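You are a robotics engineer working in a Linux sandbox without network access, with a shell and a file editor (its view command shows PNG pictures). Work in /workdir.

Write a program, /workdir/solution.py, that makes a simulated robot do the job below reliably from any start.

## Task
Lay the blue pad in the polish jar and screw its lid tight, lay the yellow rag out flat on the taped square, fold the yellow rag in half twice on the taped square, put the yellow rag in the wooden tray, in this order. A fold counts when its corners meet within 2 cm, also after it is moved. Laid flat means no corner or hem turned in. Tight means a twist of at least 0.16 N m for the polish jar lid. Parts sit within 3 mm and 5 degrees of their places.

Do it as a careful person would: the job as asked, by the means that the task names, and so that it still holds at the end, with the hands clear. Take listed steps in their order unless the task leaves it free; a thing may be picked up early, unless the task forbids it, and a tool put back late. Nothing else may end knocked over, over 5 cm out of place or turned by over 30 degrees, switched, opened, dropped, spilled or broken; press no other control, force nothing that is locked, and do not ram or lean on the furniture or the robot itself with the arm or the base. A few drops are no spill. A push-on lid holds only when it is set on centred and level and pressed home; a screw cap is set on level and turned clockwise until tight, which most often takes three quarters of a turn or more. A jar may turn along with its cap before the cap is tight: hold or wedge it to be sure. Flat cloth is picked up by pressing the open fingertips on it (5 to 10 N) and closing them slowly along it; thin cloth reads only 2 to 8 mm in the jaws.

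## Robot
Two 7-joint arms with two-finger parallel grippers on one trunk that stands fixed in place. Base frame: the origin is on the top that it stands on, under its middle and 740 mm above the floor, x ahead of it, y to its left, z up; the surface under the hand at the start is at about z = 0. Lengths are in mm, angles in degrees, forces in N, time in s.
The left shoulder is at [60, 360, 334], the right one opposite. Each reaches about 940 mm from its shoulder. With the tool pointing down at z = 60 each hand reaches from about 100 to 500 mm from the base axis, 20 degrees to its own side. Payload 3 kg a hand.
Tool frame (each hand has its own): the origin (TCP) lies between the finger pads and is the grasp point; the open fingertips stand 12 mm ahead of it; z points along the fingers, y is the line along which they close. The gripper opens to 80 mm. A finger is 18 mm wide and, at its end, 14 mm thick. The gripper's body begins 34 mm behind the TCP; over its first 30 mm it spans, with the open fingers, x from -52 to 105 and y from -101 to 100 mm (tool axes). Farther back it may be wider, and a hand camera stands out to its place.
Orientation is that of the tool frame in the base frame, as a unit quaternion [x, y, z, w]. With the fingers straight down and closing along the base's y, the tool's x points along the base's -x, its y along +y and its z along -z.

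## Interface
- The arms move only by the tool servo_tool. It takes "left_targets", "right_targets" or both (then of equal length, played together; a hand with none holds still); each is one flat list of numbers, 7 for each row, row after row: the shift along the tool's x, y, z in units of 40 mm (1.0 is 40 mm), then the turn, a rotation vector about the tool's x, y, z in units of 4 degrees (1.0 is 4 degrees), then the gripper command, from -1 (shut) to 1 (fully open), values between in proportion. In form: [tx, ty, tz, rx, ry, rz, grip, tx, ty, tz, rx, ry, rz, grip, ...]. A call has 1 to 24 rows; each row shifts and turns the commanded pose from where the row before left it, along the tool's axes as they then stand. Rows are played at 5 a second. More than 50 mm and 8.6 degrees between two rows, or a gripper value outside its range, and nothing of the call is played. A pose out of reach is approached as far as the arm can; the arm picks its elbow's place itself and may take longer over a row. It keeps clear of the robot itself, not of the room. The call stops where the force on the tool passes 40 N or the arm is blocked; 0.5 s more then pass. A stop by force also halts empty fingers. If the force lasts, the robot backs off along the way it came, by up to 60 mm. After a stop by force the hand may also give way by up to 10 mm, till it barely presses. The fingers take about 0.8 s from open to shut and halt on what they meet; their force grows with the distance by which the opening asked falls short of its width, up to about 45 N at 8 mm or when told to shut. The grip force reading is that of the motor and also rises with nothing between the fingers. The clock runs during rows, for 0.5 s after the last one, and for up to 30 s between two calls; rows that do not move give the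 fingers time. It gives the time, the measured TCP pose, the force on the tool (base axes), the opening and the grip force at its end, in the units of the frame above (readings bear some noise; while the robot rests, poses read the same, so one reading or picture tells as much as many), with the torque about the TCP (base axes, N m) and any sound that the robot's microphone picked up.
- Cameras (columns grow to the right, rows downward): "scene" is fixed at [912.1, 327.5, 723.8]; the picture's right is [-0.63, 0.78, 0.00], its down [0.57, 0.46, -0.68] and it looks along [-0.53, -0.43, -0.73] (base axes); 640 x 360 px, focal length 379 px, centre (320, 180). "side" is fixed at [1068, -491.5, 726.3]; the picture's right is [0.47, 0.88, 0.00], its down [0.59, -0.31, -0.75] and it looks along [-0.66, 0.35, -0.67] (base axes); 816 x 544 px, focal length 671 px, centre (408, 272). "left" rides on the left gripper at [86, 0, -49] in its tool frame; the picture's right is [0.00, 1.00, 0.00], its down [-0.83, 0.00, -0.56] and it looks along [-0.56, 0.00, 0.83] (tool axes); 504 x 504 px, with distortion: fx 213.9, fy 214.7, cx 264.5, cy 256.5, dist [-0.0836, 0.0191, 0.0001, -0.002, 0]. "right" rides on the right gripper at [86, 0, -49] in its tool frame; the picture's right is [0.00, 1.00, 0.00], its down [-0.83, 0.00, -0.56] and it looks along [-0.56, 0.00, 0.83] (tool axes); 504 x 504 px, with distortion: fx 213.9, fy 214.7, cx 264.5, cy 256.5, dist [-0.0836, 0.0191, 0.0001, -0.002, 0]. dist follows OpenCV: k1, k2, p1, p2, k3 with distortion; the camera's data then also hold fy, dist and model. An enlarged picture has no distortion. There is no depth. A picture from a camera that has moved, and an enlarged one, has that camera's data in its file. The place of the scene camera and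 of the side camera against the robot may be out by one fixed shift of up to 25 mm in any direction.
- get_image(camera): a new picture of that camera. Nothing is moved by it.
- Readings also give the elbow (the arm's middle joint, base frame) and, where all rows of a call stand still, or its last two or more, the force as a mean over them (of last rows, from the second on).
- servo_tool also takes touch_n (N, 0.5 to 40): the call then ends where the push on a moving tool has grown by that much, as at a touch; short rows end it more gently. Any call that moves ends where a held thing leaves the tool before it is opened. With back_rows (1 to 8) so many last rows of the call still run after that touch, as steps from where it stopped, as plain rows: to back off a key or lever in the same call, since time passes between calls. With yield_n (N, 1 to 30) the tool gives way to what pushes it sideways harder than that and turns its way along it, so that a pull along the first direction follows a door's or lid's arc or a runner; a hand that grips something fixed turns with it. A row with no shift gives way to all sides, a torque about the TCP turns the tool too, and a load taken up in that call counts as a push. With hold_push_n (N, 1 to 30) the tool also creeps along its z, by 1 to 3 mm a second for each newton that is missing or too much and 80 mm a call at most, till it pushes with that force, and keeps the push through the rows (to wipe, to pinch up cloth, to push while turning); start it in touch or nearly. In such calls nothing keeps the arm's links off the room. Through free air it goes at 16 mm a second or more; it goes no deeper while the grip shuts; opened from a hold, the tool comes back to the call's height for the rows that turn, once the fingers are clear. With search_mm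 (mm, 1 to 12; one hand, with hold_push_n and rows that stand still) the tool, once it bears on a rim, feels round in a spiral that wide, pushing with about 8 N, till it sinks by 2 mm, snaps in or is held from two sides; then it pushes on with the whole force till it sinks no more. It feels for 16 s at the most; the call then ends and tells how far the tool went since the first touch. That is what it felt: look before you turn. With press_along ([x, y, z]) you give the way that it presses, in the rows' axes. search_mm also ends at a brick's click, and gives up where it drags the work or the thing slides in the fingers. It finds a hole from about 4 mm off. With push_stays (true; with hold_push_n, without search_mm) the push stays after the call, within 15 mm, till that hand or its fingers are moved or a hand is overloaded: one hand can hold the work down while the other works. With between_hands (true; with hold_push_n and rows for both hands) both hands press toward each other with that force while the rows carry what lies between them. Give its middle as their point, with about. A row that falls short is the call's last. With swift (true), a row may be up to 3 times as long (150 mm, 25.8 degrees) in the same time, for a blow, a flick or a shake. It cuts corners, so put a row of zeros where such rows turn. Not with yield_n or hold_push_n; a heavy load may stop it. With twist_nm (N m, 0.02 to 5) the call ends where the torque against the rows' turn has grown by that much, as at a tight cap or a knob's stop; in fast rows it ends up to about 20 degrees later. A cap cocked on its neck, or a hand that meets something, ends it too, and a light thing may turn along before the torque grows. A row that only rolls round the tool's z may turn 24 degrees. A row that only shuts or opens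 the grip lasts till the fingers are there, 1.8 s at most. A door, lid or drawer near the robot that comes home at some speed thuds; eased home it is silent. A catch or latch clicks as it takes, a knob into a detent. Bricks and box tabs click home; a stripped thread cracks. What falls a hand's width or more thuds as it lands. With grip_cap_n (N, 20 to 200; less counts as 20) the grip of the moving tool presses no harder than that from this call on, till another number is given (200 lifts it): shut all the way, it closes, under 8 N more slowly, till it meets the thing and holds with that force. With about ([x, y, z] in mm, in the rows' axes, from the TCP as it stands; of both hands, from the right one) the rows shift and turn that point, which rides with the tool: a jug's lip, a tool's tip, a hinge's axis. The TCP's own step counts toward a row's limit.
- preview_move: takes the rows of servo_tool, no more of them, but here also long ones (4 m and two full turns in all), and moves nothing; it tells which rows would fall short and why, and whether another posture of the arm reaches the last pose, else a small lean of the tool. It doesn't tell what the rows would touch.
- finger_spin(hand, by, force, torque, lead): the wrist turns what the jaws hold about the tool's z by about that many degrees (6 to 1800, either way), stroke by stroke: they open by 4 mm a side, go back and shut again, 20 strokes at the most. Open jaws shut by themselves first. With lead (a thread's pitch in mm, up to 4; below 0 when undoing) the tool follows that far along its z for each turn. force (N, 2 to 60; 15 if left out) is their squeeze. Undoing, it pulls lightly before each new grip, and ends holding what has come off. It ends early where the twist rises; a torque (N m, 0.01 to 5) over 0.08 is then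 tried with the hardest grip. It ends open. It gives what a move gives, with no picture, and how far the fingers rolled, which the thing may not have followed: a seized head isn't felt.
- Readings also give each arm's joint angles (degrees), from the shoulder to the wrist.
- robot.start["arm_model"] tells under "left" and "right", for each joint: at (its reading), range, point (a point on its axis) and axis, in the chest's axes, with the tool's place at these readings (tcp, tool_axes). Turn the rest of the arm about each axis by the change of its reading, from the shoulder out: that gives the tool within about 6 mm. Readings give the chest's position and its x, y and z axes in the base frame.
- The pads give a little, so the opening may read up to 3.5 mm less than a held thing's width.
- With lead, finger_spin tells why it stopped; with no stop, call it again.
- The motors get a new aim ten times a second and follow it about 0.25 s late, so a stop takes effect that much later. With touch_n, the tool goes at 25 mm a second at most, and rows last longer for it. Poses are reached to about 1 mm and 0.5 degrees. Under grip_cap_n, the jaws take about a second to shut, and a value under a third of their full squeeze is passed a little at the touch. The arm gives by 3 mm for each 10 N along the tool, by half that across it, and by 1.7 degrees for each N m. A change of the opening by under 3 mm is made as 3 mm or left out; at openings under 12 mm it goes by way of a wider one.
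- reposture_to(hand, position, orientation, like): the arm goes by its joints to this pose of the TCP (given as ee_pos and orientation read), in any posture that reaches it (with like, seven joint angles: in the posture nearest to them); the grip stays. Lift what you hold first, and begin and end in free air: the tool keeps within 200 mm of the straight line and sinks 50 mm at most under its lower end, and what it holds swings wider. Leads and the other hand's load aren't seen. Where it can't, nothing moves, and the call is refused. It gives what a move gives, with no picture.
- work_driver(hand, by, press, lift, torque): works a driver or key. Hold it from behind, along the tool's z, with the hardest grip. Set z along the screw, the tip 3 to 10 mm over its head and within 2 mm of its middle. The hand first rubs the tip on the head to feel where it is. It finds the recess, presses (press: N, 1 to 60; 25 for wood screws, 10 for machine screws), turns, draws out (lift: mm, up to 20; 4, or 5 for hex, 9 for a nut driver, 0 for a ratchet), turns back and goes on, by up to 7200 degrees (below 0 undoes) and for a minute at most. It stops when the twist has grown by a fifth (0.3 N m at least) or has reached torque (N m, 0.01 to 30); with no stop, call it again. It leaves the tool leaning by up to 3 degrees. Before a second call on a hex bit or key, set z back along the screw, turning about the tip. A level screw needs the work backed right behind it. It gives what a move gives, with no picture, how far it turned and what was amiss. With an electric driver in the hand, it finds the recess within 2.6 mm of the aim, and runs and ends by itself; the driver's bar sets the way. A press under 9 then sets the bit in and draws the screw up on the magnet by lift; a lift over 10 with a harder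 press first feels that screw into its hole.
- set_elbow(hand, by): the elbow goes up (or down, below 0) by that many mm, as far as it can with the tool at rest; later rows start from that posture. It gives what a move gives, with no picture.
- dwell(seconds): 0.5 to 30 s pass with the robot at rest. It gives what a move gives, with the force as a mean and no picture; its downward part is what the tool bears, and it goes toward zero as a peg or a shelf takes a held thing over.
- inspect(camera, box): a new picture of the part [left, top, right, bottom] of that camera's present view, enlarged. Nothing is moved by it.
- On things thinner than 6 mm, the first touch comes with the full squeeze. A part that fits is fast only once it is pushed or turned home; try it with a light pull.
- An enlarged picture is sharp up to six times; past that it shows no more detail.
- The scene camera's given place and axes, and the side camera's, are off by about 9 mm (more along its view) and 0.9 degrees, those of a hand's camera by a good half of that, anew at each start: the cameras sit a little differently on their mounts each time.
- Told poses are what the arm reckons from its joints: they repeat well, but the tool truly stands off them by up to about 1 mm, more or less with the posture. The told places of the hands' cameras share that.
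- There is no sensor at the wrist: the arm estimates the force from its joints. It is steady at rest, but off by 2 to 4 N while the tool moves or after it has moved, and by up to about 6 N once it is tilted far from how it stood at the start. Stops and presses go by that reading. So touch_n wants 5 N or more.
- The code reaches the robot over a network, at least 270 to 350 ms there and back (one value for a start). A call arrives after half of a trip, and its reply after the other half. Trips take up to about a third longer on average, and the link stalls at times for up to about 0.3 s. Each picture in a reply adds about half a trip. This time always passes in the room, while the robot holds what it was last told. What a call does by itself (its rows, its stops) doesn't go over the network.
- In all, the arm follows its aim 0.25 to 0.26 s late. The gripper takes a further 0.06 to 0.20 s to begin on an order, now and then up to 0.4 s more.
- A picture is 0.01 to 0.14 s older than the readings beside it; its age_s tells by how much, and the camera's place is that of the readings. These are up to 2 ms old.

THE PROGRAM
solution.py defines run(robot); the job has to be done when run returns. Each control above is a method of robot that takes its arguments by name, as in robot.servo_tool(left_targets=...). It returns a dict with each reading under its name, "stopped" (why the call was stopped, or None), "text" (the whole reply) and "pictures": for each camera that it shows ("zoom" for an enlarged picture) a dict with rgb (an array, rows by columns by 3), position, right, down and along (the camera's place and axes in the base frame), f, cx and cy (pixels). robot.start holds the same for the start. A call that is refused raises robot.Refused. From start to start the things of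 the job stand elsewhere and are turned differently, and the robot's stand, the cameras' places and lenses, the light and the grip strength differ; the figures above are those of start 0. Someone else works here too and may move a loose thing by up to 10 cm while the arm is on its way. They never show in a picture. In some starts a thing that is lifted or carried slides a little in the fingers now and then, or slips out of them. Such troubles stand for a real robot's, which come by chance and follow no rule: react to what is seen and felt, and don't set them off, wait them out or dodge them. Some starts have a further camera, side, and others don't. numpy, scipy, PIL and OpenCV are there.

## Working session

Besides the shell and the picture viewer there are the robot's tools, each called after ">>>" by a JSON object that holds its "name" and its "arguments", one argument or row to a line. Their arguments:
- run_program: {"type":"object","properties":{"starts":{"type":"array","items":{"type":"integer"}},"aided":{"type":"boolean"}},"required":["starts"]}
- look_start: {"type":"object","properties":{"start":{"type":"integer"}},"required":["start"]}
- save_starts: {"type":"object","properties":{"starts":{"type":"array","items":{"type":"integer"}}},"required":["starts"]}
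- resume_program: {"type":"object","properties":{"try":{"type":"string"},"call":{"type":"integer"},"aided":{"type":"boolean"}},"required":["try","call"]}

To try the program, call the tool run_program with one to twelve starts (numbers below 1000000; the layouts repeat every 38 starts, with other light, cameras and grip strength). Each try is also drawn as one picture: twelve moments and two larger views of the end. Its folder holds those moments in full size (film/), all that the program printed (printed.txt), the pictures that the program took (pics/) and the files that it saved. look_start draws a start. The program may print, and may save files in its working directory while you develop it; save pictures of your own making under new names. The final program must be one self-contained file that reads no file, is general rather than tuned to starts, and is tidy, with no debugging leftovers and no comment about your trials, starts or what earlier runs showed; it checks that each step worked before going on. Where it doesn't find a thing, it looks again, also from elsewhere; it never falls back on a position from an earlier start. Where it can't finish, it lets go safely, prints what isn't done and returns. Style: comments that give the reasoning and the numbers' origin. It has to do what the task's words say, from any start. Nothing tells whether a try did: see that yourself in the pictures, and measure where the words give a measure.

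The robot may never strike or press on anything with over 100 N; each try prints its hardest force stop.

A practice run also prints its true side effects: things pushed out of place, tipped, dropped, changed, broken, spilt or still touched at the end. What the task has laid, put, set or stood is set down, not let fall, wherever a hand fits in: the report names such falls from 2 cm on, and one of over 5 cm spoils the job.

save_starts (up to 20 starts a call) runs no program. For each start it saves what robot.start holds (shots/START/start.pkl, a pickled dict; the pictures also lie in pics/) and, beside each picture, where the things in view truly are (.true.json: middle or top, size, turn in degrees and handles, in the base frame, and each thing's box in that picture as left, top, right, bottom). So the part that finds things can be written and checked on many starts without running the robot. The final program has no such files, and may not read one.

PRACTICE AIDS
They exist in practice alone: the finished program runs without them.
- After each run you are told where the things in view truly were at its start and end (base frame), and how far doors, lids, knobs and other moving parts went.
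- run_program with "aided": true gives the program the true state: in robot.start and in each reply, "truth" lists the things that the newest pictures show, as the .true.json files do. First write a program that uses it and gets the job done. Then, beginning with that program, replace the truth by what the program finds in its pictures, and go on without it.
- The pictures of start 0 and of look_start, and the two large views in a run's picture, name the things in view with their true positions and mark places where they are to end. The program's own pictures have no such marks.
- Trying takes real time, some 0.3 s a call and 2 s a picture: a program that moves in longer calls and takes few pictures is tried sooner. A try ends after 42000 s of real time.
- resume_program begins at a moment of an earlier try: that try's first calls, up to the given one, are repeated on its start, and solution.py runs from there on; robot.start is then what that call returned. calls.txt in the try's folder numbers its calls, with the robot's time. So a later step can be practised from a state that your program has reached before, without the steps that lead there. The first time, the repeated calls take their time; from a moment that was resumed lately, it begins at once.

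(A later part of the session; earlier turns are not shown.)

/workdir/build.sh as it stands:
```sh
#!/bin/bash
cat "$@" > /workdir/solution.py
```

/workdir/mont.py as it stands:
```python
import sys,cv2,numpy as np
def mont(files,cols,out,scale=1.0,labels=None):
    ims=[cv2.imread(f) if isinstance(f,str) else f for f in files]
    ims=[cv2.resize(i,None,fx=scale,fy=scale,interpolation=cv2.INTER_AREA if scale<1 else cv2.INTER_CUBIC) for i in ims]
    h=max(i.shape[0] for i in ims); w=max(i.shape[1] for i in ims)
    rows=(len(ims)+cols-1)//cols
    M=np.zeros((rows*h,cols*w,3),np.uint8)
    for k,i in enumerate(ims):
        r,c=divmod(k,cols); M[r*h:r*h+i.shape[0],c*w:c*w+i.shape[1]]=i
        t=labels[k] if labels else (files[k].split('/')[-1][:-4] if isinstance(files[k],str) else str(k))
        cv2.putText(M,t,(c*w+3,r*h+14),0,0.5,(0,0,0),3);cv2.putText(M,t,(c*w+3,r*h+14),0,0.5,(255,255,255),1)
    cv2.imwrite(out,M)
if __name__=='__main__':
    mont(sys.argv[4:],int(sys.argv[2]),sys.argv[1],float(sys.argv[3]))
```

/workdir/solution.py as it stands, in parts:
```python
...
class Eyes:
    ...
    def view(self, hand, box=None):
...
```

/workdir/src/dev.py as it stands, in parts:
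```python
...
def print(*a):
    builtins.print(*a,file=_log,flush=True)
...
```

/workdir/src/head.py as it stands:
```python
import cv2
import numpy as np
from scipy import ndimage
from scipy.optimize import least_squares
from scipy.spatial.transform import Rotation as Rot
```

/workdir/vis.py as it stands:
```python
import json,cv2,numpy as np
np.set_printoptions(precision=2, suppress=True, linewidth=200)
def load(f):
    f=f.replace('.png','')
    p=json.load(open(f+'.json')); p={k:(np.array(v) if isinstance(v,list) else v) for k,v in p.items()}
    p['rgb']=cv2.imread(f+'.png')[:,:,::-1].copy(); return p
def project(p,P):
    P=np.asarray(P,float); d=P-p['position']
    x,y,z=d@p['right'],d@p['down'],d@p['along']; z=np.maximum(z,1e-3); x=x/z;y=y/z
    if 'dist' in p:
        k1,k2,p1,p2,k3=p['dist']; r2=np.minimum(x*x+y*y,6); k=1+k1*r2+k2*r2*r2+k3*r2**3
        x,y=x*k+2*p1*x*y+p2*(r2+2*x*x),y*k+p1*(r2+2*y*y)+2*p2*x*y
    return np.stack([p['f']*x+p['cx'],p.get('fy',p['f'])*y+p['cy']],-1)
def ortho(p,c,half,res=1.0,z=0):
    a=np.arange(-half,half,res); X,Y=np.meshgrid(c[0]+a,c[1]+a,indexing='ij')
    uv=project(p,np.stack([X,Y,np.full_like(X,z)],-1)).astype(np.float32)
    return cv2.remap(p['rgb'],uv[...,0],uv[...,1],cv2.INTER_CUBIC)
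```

```bash
cd /workdir && for f in rig eyes ragsee dev e9; do echo "=== $f"; cat src/$f.py; done; cat devlib.py
```

```text
=== rig
# Joint 7 gives each hand about 330 degrees of yaw over the bench; these are the middles.
YAW_MIDDLE = {"left": -100.0, "right": 52.0}


class Rig:
    """The two arms, moved by goals in the base frame. A goal is (position, axes, opening);
    what is None or left out stays. Rows count from the pose last asked for, not from the
    measured one, so that pose is tracked here."""

    def __init__(self, robot):
        self.robot, self.now = robot, robot.start
        self.opening = {hand: self.width(hand) for hand in HANDS}
        self.aim = {}
        self.sync()

    def pos(self, hand):
        return np.array(self.now[hand + "_ee_pos"], float)

    def axes(self, hand):
        return Rot.from_quat(self.now[hand + "_orientation"]).as_matrix()

    def width(self, hand):
        return float(self.now[hand + "_width"])

    def force(self, hand):
        return np.array(self.now[hand + "_force"], float)

    def sync(self, hands=HANDS):
        for hand in hands:
            self.aim[hand] = (self.pos(hand), self.axes(hand))

    @staticmethod
    def split(hand, axes):
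        """An orientation as a yaw within the hand's range and a lean (rotation vector)."""
        yaw = wrap(bearing((axes[1, 1], -axes[0, 1])), YAW_MIDDLE[hand])
        return yaw, Rot.from_matrix(down(yaw).T @ axes).as_rotvec(degrees=True)

    def yaw(self, hand):
        return self.split(hand, self.aim[hand][1])[0]

    def play(self, paths, **options):
        """Plays poses (position, axes, opening), one a row. False if cut short."""
        for first in range(0, len(next(iter(paths.values()))), 24):
            targets = {}
            for hand, path in paths.items():
                rows = []
                for pos, axes, opening in path[first:first + 24]:
                    last_pos, last_axes = self.aim[hand]
                    rows += [*(last_axes.T @ (pos - last_pos) / 40),
                             *(Rot.from_matrix(last_axes.T @ axes).as_rotvec(degrees=True) / 4),
                             np.clip(opening / 40 - 1, -1, 1)]
                    self.aim[hand], self.opening[hand] = (pos, axes), opening
                targets[hand + "_targets"] = [float(x) for x in rows]
            self.now = self.robot.servo_tool(**targets, **options)
            if self.now["stopped"] or "out of reach" in self.now["text"]:
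                self.sync(paths)
                return False
        return True

    def follow(self, legs, **options):
        """Straight legs in one go. A leg maps hands to goals, and may give "step" (mm a
        row) and "rest" (rows of standing still at its end)."""
        hands = [hand for hand in HANDS if any(hand in leg for leg in legs)]
        last = {hand: (*self.aim[hand], self.opening[hand]) for hand in hands}
        paths = {hand: [] for hand in hands}
        for leg in legs:
            count, ends = 1, {}
            for hand in hands:
                goal = (*leg.get(hand, ()), None, None, None)
                pos, axes, opening = (old if new is None else new for old, new in zip(last[hand], goal))
                a, b = (np.r_[p, np.hstack(self.split(hand, r))] for p, r in (last[hand][:2], (pos, axes)))
                ends[hand] = (a, b, opening)
                # A row may be 50 mm and 8.6 degrees long.
                count = max(count, int(np.ceil(length(b[:3] - a[:3]) / leg.get("step", 45) - 1e-6)),
                            int(np.ceil(length(b[3:] - a[3:]) / 7.5)))
            for hand, (a, b, opening) in ends.items():
                for share in np.minimum(np.arange(1, count + leg.get("rest", 0) + 1) / count, 1):
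                    x = a + (b - a) * share
                    axes = down(x[3]) @ Rot.from_rotvec(x[4:], degrees=True).as_matrix()
                    paths[hand].append((x[:3], axes, opening))
                last[hand] = paths[hand][-1]
        return self.play(paths, **options)

    def move(self, **leg):
        return self.follow([leg])


=== eyes
class Eyes:
    """The hand cameras. They sit up to 2 cm off their told places, so they are first fitted
    on the tape; the fixed cameras are too far off and too often hidden to be of use."""

    # Poses (position, yaw, pitch) that show the tape from different sides and heights.
    SURVEY = ({"left": ((520, 100, 300), -20, 25), "right": ((470, -200, 300), 0, 25)},
              {"left": ((460, 60, 220), -90, 10), "right": ((480, -220, 220), 80, 10)},
              {"left": ((450, 70, 300), -160, 20), "right": ((430, -260, 300), 150, 20)})

    def __init__(self, rig):
        self.rig = rig
        views = {hand: [View(rig.robot.start["pictures"][hand])] for hand in HANDS}
        for poses in self.SURVEY:
            rig.move(**{hand: (np.array(p, float), down(yaw, pitch), 80)
                        for hand, (p, yaw, pitch) in poses.items()})
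            for hand in HANDS:
                views[hand].append(View(rig.robot.get_image(camera=hand)["pictures"][hand]))
        self.white = {hand: np.median([table_colour(v) for v in views[hand]], axis=0).astype(np.float32)
                      for hand in HANDS}
        for hand in HANDS:
            for view in views[hand]:
                view.rgb /= self.white[hand]
        square = find_square(views["left"] + views["right"])
        self.mounts, self.square, errors = calibrate(views, square)
        self.survey = views

    def view(self, hand, box=None):
        if box is None:
            reply = self.rig.robot.get_image(camera=hand)
            picture = reply["pictures"][hand]
        else:
            reply = self.rig.robot.inspect(camera=hand, box=[int(x) for x in box])
            picture = reply["pictures"]["zoom"]
        self.reply = reply
        view = View(picture, self.mounts[hand])
        view.rgb /= self.white[hand]
        return view


=== ragsee
def yellowness(colours):
    """The rag reads 0.13; the top, the tape, the wood and the green board read about 0."""
    red, green, blue = np.moveaxis(colours, -1, 0)
    return np.minimum(2 * green - red - blue, (red - blue) / 2) / (red + green + blue + 15)


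class Outline:
    """The rag's outline on the top."""

    def __init__(self, view, grid, z=2.0, level=0.055):
        yellow = cv2.GaussianBlur(yellowness(view.plan(grid, z)), (0, 0), 1.0)
        core = ndimage.binary_opening(yellow > 0.075, iterations=2)
        mask = (yellow > level) & ndimage.binary_dilation(core, iterations=12)
        contours, _ = cv2.findContours(mask.astype(np.uint8), cv2.RETR_EXTERNAL, cv2.CHAIN_APPROX_NONE)
        contour = max(contours, key=cv2.contourArea)[:, 0, ::-1]
        self.points = grid.place(contour)
        self.area = cv2.contourArea(contour) * grid.step ** 2
        yaw = wrap(4 * cv2.minAreaRect(self.points.astype(np.float32))[2]) / 4
        # far left, near left, near right, far right
        self.corners = self.points[(self.points @ heading(yaw + np.array([45, 135, 225, 315])).T).argmax(axis=0)]

    def middle(self, side, inset=0.0):
        """The middle of a side (0 left, 1 near, 2 right, 3 far) and the way inward."""
        a, b = self.corners[side], self.corners[(side + 1) % 4]
        along = unit(b - a)
        inward = np.array([-along[1], along[0]])
        offsets = self.points - (a + b) / 2
        depth = offsets[np.abs(offsets @ along) < 25] @ inward
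        return (a + b) / 2 + (np.median(depth[depth < 50]) + inset) * inward, inward


=== dev
import builtins
def start_no(): return int(os.getcwd().split('start')[-1].split('_')[0])
_log=open('log.txt','a')
def print(*a):
    builtins.print(*a,file=_log,flush=True)
def rag(r):
    t=[t for t in r.get('truth',[]) if t['name']=='yellow rag']
    return t[0] if t else None
def ragp(r):
    t=rag(r)
    return f"RAG {[[int(x) for x in c] for c in t['own_corners']]} open {t['lies_open']} top {t['top_z']}" if t else 'RAG none'
=== e9
np.set_printoptions(precision=0, suppress=True, linewidth=200)
def show(g,tag):
    r=g.now; print(tag,int(r['time']),*[f"{h[0]} z{r[h+'_ee_pos'][2]} F{r[h+'_force'][2]} w{r[h+'_width']} g{r[h+'_finger_force']}" for h in HANDS],(r.get('stopped') or '')[:60], 'SHORT' if 'out of reach' in r['text'] else '')
def pinch(g,goals,w,press,relief=True):
    g.move(**{h:(at(xy,60),down(yaw),w) for h,(xy,yaw) in goals.items()})
    Z=lambda f:14.8-f/1.9
    leg=lambda z,w,**k:dict({h:(at(xy,z),None,w) for h,(xy,yaw) in goals.items()},**k)
    g.follow([leg(20,w,step=20),leg(Z(press),w,step=4,rest=1)]); show(g,' down')
    for k in range(4):
        now=max(g.width(h) for h in goals); legs=[]; f0=None
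        for x in np.arange(w-10,11,-10).tolist()+[0]:
            if x<now-3 or x==0:
                f=press if (x>w-25 or not relief) else min(press,5)
                if k and 'force' in g.now['stopped']: f=min(f,4)
                if f!=f0: legs.append(leg(Z(f),legs[-1][next(iter(goals))][2] if legs else now))
                f0=f; legs.append(leg(Z(f),x))
        if g.follow(legs): break
        show(g,' STOP')
    show(g,' pinch')
def look(g,e,tag):
    c=e.square.centre
    g.move(right=(at(c+[15,0],340),down(0,30),80),left=(at(c+[-30,370],330),down(-45),80))
    v=e.view('right'); t=rag(e.reply); o=Outline(v,Grid(c,260))
    print(tag,ragp(e.reply).replace(', ',','),spread(t) if tag!='FLAT' else ''); print('  seen',o.corners.astype(int).tolist(),int(o.area)); return o,t
def spread(t):
    C=np.array(t['own_corners']); return [round(float(np.linalg.norm(C[i]-C[j]))) for i,j in ((0,1),(2,3),(0,3),(1,2),(0,2),(1,3))]
def lay(g,base,way,total,L,var,zend):
    # base: where the hands end; total: run-up from the turning point
    leg=lambda d,z,**k:dict({h:(at(p+way*(d-total),z),) for h,p in base.items()},**k)
    if var==0: pre=leg(0,L+10,step=30,rest=3); legs=[leg(84,L-34,step=48)]
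    elif var==1: pre=leg(88,L+20,step=30,rest=3); legs=[leg(0,L+12,step=48),leg(84,L-32,step=48)]
    elif var==2: pre=leg(88,L+20,step=30,rest=3); legs=[leg(0,L+12,step=48),leg(35,L-21,step=49),leg(80,L-40,step=49)]
    else: pre=leg(0,L+8,step=30,rest=3); legs=[leg(110,L-12,step=15),leg(130,L-30,step=15)]
    g.follow([pre]); print('  hang',ragp(g.robot.get_image(camera='side')).replace(', ',','))
    g.follow(legs+[leg(total-25,zend+8,step=25),leg(total,zend,step=12)]); show(g,' lay')
def release(g,hands,w,shift=0):
    g.follow([dict({h:(None,None,w) for h in hands},rest=1),{h:(g.aim[h][0]+[0,0,70],) for h in hands}])
def run(robot):
    g=Rig(robot); s=start_no(); e=Eyes(g)
    k=[0,1,2,3,4,5,6,7,8,10,13,14].index(s)
    zr,sep=[(50,280),(65,280),(50,270)][k%3]
    c=np.array([334,-226.]); d=np.array([1,1])/2**.5
    g.move(left=(at([500,60],250),down(-90)),right=(at([400,-260],250),down(45)))
    pinch(g,{'right':(c+25*d,45),'left':(np.array([484,-48.]),-160)},60,[4,7][k%2])
    both=lambda x,z,**kw: dict(right=(np.array([x,-140-sep/2,z]),down(45)),left=(np.array([x,-140+sep/2,z]),down(-45)),**kw)
    g.follow([dict(right=(g.aim['right'][0]+[15,0,50],),left=(g.aim['left'][0]+[0,0,50],),step=25),dict(right=(at([600,-265],370),down(45)),left=(at([600,-15],370),down(-45)),step=35),both(600,370,step=10)])
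    g.follow([both(745,370,step=30,rest=2),both(745,300,step=25,rest=1),both(640,290,step=25),both(360,zr+20,step=30),both(338,zr,step=10)]); show(g,' lay')
    g.follow([dict(right=(None,None,60),left=(None,None,60),rest=3),dict(right=(g.aim['right'][0]+[40,0,60],),left=(g.aim['left'][0]+[0,0,60],))])
    o,t=look(g,e,'FLAT')
    if not t or t['lies_open']<0.8: return
    n,_=o.middle(1,14); f,_=o.middle(3,14); u=unit(f-n); v=np.array([-u[1],u[0]]); a=bearing(u)
    g.move(right=(at(f-[0,60],200),down(a+180)),left=(at(n+[0,100],200),down(a)))
    pinch(g,{'right':(f,a+180),'left':(n,a)},60,[4,7][k//6])
    g.follow([dict(right=(at(f,200),),left=(at(n,200),),step=25)])
    hf=np.linalg.norm(f-n)/2; m=np.array([480,-56.])
    g.follow([dict(right=(at([480+hf,-140],200),down(180)),left=(at([480-hf,-140],200),down(0)),step=25)])
    lay(g,{'right':m+[hf,0],'left':m-[hf,0]},np.array([0,1.]),250,165,k%4,22)
    release(g,HANDS,40)
    g.move(right=(at([600,-300],250),down(90)),left=(at([400,100],250),down(-45)))
    o,t=look(g,e,'FOLD1')
    press=[12,16,20][k%3]; ins=[8,13][(k//3)%2]
    hem,_=o.middle(2,ins); cre,_=o.middle(0,16); v=unit(cre-hem); a=bearing(v)
    g.move(right=(at(hem-[0,30],200),down(a)),left=(at(cre+[0,50],200),down(a+180)))
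    pinch(g,{'right':(hem,a),'left':(cre,a+180)},60,press,relief=k<6)
    g.follow([dict(right=(at(hem,60),),left=(at(cre,60),),step=15)]); show(g,' up'); e.view('right')
    hf=np.linalg.norm(cre-hem)/2; m=np.array([395,-130.])
    g.follow([dict(right=(at(hem,215),),left=(at(cre,215),),step=25),dict(right=(at([480,-130-hf],215),down(90)),left=(at([480,-130+hf],215),down(-90)),step=25)])
    lay(g,{'right':m-[0,hf],'left':m+[0,hf]},np.array([-1.,0]),270,185,k%4,26)
    release(g,HANDS,40)
    g.move(right=(at([470,-260],250),down(60)),left=(at([400,100],250),down(-45)))
    o,t=look(g,e,'FOLD2')
    if max(spread(t))>60: return
    tray=[x for x in robot.start['truth'] if x['name']=='wooden tray'][0]; tc=np.array((tray.get('top') or tray['centre'])[:2]); ta=tray['yaw']-90
    if k%2==0: p,inw=o.middle(1,16); way=-heading(ta); L=185; yaw=bearing(inw)+90; yaw2=ta+90; dend=195
    else: p,inw=o.middle(0,16); way=heading(ta+90); L=165; yaw=bearing(inw)+90; yaw2=ta; dend=188
    pinch(g,{'right':(p,yaw)},64,8)
    P=lambda d,z,**kw:dict(right=(at(tc+way*(d-112),z),down(yaw2)),**kw)
    g.follow([dict(right=(at(p,L+65),),step=25),P(-45,L+65,step=30,rest=2)]); print('  hang',ragp(robot.get_image(camera='side')).replace(', ',',')); show(g,' held')
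    g.follow([P(-45,L+20,step=20),P(15,L+12,step=20),P(dend-10,48,step=20),P(dend,42,step=10)]); show(g,' lay')
    release(g,['right'],18)
    g.move(right=(at(tc-[10,0],300),down(0,30),80)); e.view('right'); t=rag(e.reply)
    print('TRAY',((np.array(t['own_corners'])[:,:2]-tc)@heading([ta,ta+90]).T).astype(int).tolist(),[c[2] for c in t['own_corners']],t['top_z'],spread(t))
import glob,json,cv2,pickle,numpy as np,sys,time
from scipy.spatial.transform import Rotation as Rot
from scipy.optimize import least_squares
from scipy import ndimage
from vis import load
from mont import mont
np.set_printoptions(precision=2, suppress=True, linewidth=200)
def use(*names):
    import inspect
    G=inspect.stack()[1].frame.f_globals
    for n in names: exec(compile(open(f'/workdir/src/{n}.py').read(),n,'exec'),G)
def truth(s):
    T={}
    for c in ('scene','side','left','right'):
        for t in json.load(open(f'/workdir/shots/{s%38}/pics/000_{c}.true.json'))['things']:
            if 'centre' in t or t['name']=='taped square': T[t['name']]=t
    return T
```

```bash
cd /workdir && sed -i 's/^import builtins/import builtins, os/' src/dev.py && ./build.sh src/head.py src/geo.py src/view.py src/tape.py src/rig.py src/eyes.py src/ragsee.py src/dev.py src/e9.py && (python -m pyflakes solution.py 2>&1 | head); cat vis.py; cat strip.py; cat zm.sh; cat mont.py; python - <<'E'
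import pickle
s=pickle.load(open('/workdir/shots/0/start.pkl','rb'))
print(s.keys()); print({k:(v if k!='rgb' else v.shape) for k,v in s['pictures']['right'].items()})
import json
print(json.load(open('/workdir/shots/0/pics/000_scene.true.json')))
E
```

```text
python3.13: No module named pyflakes
import json,cv2,numpy as np
np.set_printoptions(precision=2, suppress=True, linewidth=200)
def load(f):
    f=f.replace('.png','')
    p=json.load(open(f+'.json')); p={k:(np.array(v) if isinstance(v,list) else v) for k,v in p.items()}
    p['rgb']=cv2.imread(f+'.png')[:,:,::-1].copy(); return p
def project(p,P):
    P=np.asarray(P,float); d=P-p['position']
    x,y,z=d@p['right'],d@p['down'],d@p['along']; z=np.maximum(z,1e-3); x=x/z;y=y/z
    if 'dist' in p:
        k1,k2,p1,p2,k3=p['dist']; r2=np.minimum(x*x+y*y,6); k=1+k1*r2+k2*r2*r2+k3*r2**3
        x,y=x*k+2*p1*x*y+p2*(r2+2*x*x),y*k+p1*(r2+2*y*y)+2*p2*x*y
    return np.stack([p['f']*x+p['cx'],p.get('fy',p['f'])*y+p['cy']],-1)
def ortho(p,c,half,res=1.0,z=0):
    a=np.arange(-half,half,res); X,Y=np.meshgrid(c[0]+a,c[1]+a,indexing='ij')
    uv=project(p,np.stack([X,Y,np.full_like(X,z)],-1)).astype(np.float32)
    return cv2.remap(p['rgb'],uv[...,0],uv[...,1],cv2.INTER_CUBIC)
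import glob,cv2,sys
from vis import *
from mont import mont
run=sys.argv[1]; idx=[int(i) for i in sys.argv[2].split(',')]; S=[int(i) for i in sys.argv[3].split(',')]; cols=int(sys.argv[4]); sc=float(sys.argv[5])
ims=[];L=[]
for s in S:
    fs=sorted(glob.glob(f'runs/{run}_start{s}/pics/*_right.png'))
    for i in idx:
        ims.append(ortho(load(fs[i]),(490,-140),230,1.0)[:,:,::-1].copy() if i<len(fs) else np.zeros((460,460,3),np.uint8)); L.append(f'{s}:{i}')
mont(ims,cols,'/tmp/a.png',sc,L)
d=$(ls -d runs/$1*|head -1); cut -c1-75 $d/log.txt; python3 - <<F
import glob,cv2
from mont import mont
fs=sorted(glob.glob('$d/pics/*zoom*.png'))
mont([cv2.imread(f)[::-1,::-1][${2:-60}:${3:-400}].copy() for f in fs],5,'/tmp/a.png',0.7,[f[-12:-9] for f in fs])
F
import sys,cv2,numpy as np
def mont(files,cols,out,scale=1.0,labels=None):
    ims=[cv2.imread(f) if isinstance(f,str) else f for f in files]
    ims=[cv2.resize(i,None,fx=scale,fy=scale,interpolation=cv2.INTER_AREA if scale<1 else cv2.INTER_CUBIC) for i in ims]
    h=max(i.shape[0] for i in ims); w=max(i.shape[1] for i in ims)
    rows=(len(ims)+cols-1)//cols
    M=np.zeros((rows*h,cols*w,3),np.uint8)
    for k,i in enumerate(ims):
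        r,c=divmod(k,cols); M[r*h:r*h+i.shape[0],c*w:c*w+i.shape[1]]=i
        t=labels[k] if labels else (files[k].split('/')[-1][:-4] if isinstance(files[k],str) else str(k))
        cv2.putText(M,t,(c*w+3,r*h+14),0,0.5,(0,0,0),3);cv2.putText(M,t,(c*w+3,r*h+14),0,0.5,(255,255,255),1)
    cv2.imwrite(out,M)
if __name__=='__main__':
    mont(sys.argv[4:],int(sys.argv[2]),sys.argv[1],float(sys.argv[3]))
dict_keys(['stopped', 'text', 'time', 'left_ee_pos', 'left_orientation', 'left_force', 'left_moment', 'left_width', 'left_finger_force', 'left_joint angles', 'left_elbow', 'right_ee_pos', 'right_orientation', 'right_force', 'right_moment', 'right_width', 'right_finger_force', 'right_joint angles', 'right_elbow', 'chest position', 'chest axes', 'pictures', 'arm_model'])
{'position': array([ 494.1, -268.5,  370.5]), 'right': array([-2.4e-03,  1.0e+00, -8.0e-04]), 'down': array([0.8264, 0.0025, 0.5631]), 'along': array([ 5.631e-01,  6.000e-04, -8.264e-01]), 'f': 213.9, 'cx': 264.5, 'cy': 256.5, 'fy': 214.7, 'dist': array([-0.0836,  0.0191,  0.0001, -0.002 ,  0.    ]), 'model': 'radial', 'age_s': 0.141, 'rgb': (504, 504, 3)}
{'time_s': 0.0, 'things': [{'name': 'polish jar', 'centre': [467.0, 188.0, 38.0], 'size': [52.0, 52.0, 51.0], 'yaw': 161.0, 'tilt': 0, 'foot_top_z': [12.0, 63.0], 'box': [385, 229, 412, 261]}, {'name': 'blue polish pad', 'centre': [542.0, 163.0, 20.0], 'size': [34.0, 33.0, 16.0], 'yaw': 161.0, 'tilt': 0, 'foot_top_z': [12.0, 28.0], 'box': [359, 257, 376, 275]}, {'name': 'polish jar lid', 'centre': [649.0, 168.0, 16.0], 'size': [54.0, 54.0, 14.0], 'yaw': 90.0, 'tilt': 20, 'foot_top_z': [-4.0, 36.0], 'box': [324, 291, 352, 320]}, {'name': 'yellow rag', 'centre': [472.0, -135.0, 19.0], 'corners': [[549.0, -74.0, 19.0], [348.0, -94.0, 1.0], [334.0, -226.0, 2.0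], [575.0, -198.0, 15.0]], 'top_z': 62.0, 'own_corners': [[579.0, -167.0, 1.0], [546.0, -86.0, 1.0], [496.0, -42.0, 24.0], [334.0, -226.0, 2.0]], 'lies_open': 0.29, 'box': [240, 143, 330, 212]}, {'name': 'taped square', 'top': [480.0, -140.0, 0.0], 'size': [416.0, 408.0], 'yaw': 90.0}, {'name': 'wooden tray', 'top': [545.0, -499.0, 6.0], 'size': [224.0, 224.0], 'yaw': 83.0}, {'name': 'polish board', 'centre': [542.0, 163.0, 6.0], 'size': [230.0, 80.0, 12.0], 'yaw': 161.0, 'tilt': 0, 'foot_top_z': [0.0, 12.0], 'box': [311, 237, 420, 303]}, {'name': 'wooden tray', 'centre': [545.0, -499.0, 20.0], 'size': [240.0, 240.0, 40.0], 'yaw': 83.0, 'tilt': 0, 'foot_top_z': [0.0, 40.0], 'box': [115, 95, 237, 182]}]}
```

```bash
cd /workdir && cat > mock.py <<'E'
"""Smoke test: kinematics only, pictures drawn from a fixed plan view."""
import sys,os,pickle,copy,json,numpy as np,cv2
from scipy.spatial.transform import Rotation as Rot
class Refused(Exception): pass
class Mock:
    Refused=Refused
    def __init__(s,n):
        s.start=pickle.load(open(f'/workdir/shots/{n}/start.pkl','rb')); s.t=0; s.calls=0
        s.truth=json.load(open(f'/workdir/shots/{n}/pics/000_scene.true.json'))['things']; s.start['truth']=s.truth
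        for t in s.truth:
            if t['name']=='yellow rag': t['lies_open']=1; t['own_corners']=[[500,-100,1]]*4
        s.p={h:np.array(s.start[h+'_ee_pos'],float) for h in('left','right')}
        s.R={h:Rot.from_quat(s.start[h+'_orientation']).as_matrix() for h in s.p}; s.w={h:80 for h in s.p}
        M=np.full((1200,1600,3),120,np.uint8); s.M=M
        def box(x0,x1,y0,y1,c): M[x0:x1,y0+800:y1+800]=c
        box(275,685,-349,69,(40,90,200)); box(295,665,-329,49,(120,120,120)); box(313,647,-323,43,(220,200,60))
        for h in s.p: s.start['pictures'][h]=s.pic(h)
    def pic(s,h):
        R=s.R[h]; P=dict(position=s.p[h]+R@[86,0,-49],right=R@[0,1,0],down=R@[-.829,0,-.559],along=R@[-.559,0,.829],f=214.,cx=252.,cy=252.)
        v,u=np.indices((504,504)); d=((u-252)/214)[...,None]*P['right']+((v-252)/214)[...,None]*P['down']+P['along']
        k=-P['position'][2]/np.minimum(d[...,2],-1e-3); X=P['position']+d*k[...,None]
        P['rgb']=cv2.remap(s.M,(X[...,1]+800).astype('f4'),X[...,0].astype('f4'),cv2.INTER_LINEAR,borderValue=(100,100,100)); return P
    def rep(s,**k):
        s.calls+=1; r=dict(time=s.t,stopped=None,text='',truth=s.truth,pictures={},**k)
        for h in s.p: r.update({h+'_ee_pos':s.p[h].round(1).tolist(),h+'_orientation':Rot.from_matrix(s.R[h]).as_quat().tolist(),h+'_width':max(s.w[h],3),h+'_force':[0,0,0],h+'_moment':[0,0,0],h+'_finger_force':1.,h+'_joint angles':[0]*7})
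        return r
    def servo_tool(s,left_targets=None,right_targets=None,**o):
        for h,T in(('left',left_targets),('right',right_targets)):
            if T is None: continue
            T=np.array(T).reshape(-1,7); assert 1<=len(T)<=24; n=len(T)
            for r in T:
                m=3 if o.get('swift') else 1; roll=np.linalg.norm(r[3:5])<1e-6
                assert np.linalg.norm(r[:3])*40<=50*m and np.linalg.norm(r[3:6])*4<=(24 if roll else 8.6*m),r
                s.p[h]=s.p[h]+s.R[h]@r[:3]*40; s.R[h]=s.R[h]@Rot.from_rotvec(r[3:6]*4,degrees=True).as_matrix(); s.w[h]=(r[6]+1)*40
        s.t+=n/5+.8; return s.rep()
    def get_image(s,camera):
        r=s.rep(); r['pictures']={camera:s.pic(camera if camera in s.p else 'right')}; return r
    def inspect(s,camera,box):
        r=s.rep(); r['pictures']={'zoom':s.pic(camera)}; return r
    def dwell(s,seconds): return s.rep()
    def preview_move(s,**k): return s.rep()
if __name__=='__main__':
    n=int(sys.argv[1]) if len(sys.argv)>1 else 0
    d=f'/tmp/mock_start{n}'; os.makedirs(d,exist_ok=True); os.chdir(d); open('log.txt','w')
    G={}; exec(compile(open('/workdir/solution.py').read(),'solution.py','exec'),G); m=Mock(n); G['run'](m); print('mock ok',m.calls,'calls',round(m.t),'s')
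E
python mock.py 0; python mock.py 1; cut -c1-150 /tmp/mock_start1/log.txt | tail -5
```

```text
mock ok 57 calls 115 s
mock ok 57 calls 114 s
 pinch 97 l z330.0 F0 w80.0 g1.0 r z12.2 F0 w3 g1.0  
  hang RAG [[500,-100,1],[500,-100,1],[500,-100,1],[500,-100,1]] open 1 top 62.0
 held 105 l z330.0 F0 w80.0 g1.0 r z230.0 F0 w3 g1.0  
 lay 110 l z330.0 F0 w80.0 g1.0 r z42.0 F0 w3 g1.0  
TRAY [[105, 394], [105, 394], [105, 394], [105, 394]] [1, 1, 1, 1] 62.0 [0, 0, 0, 0, 0, 0]
```

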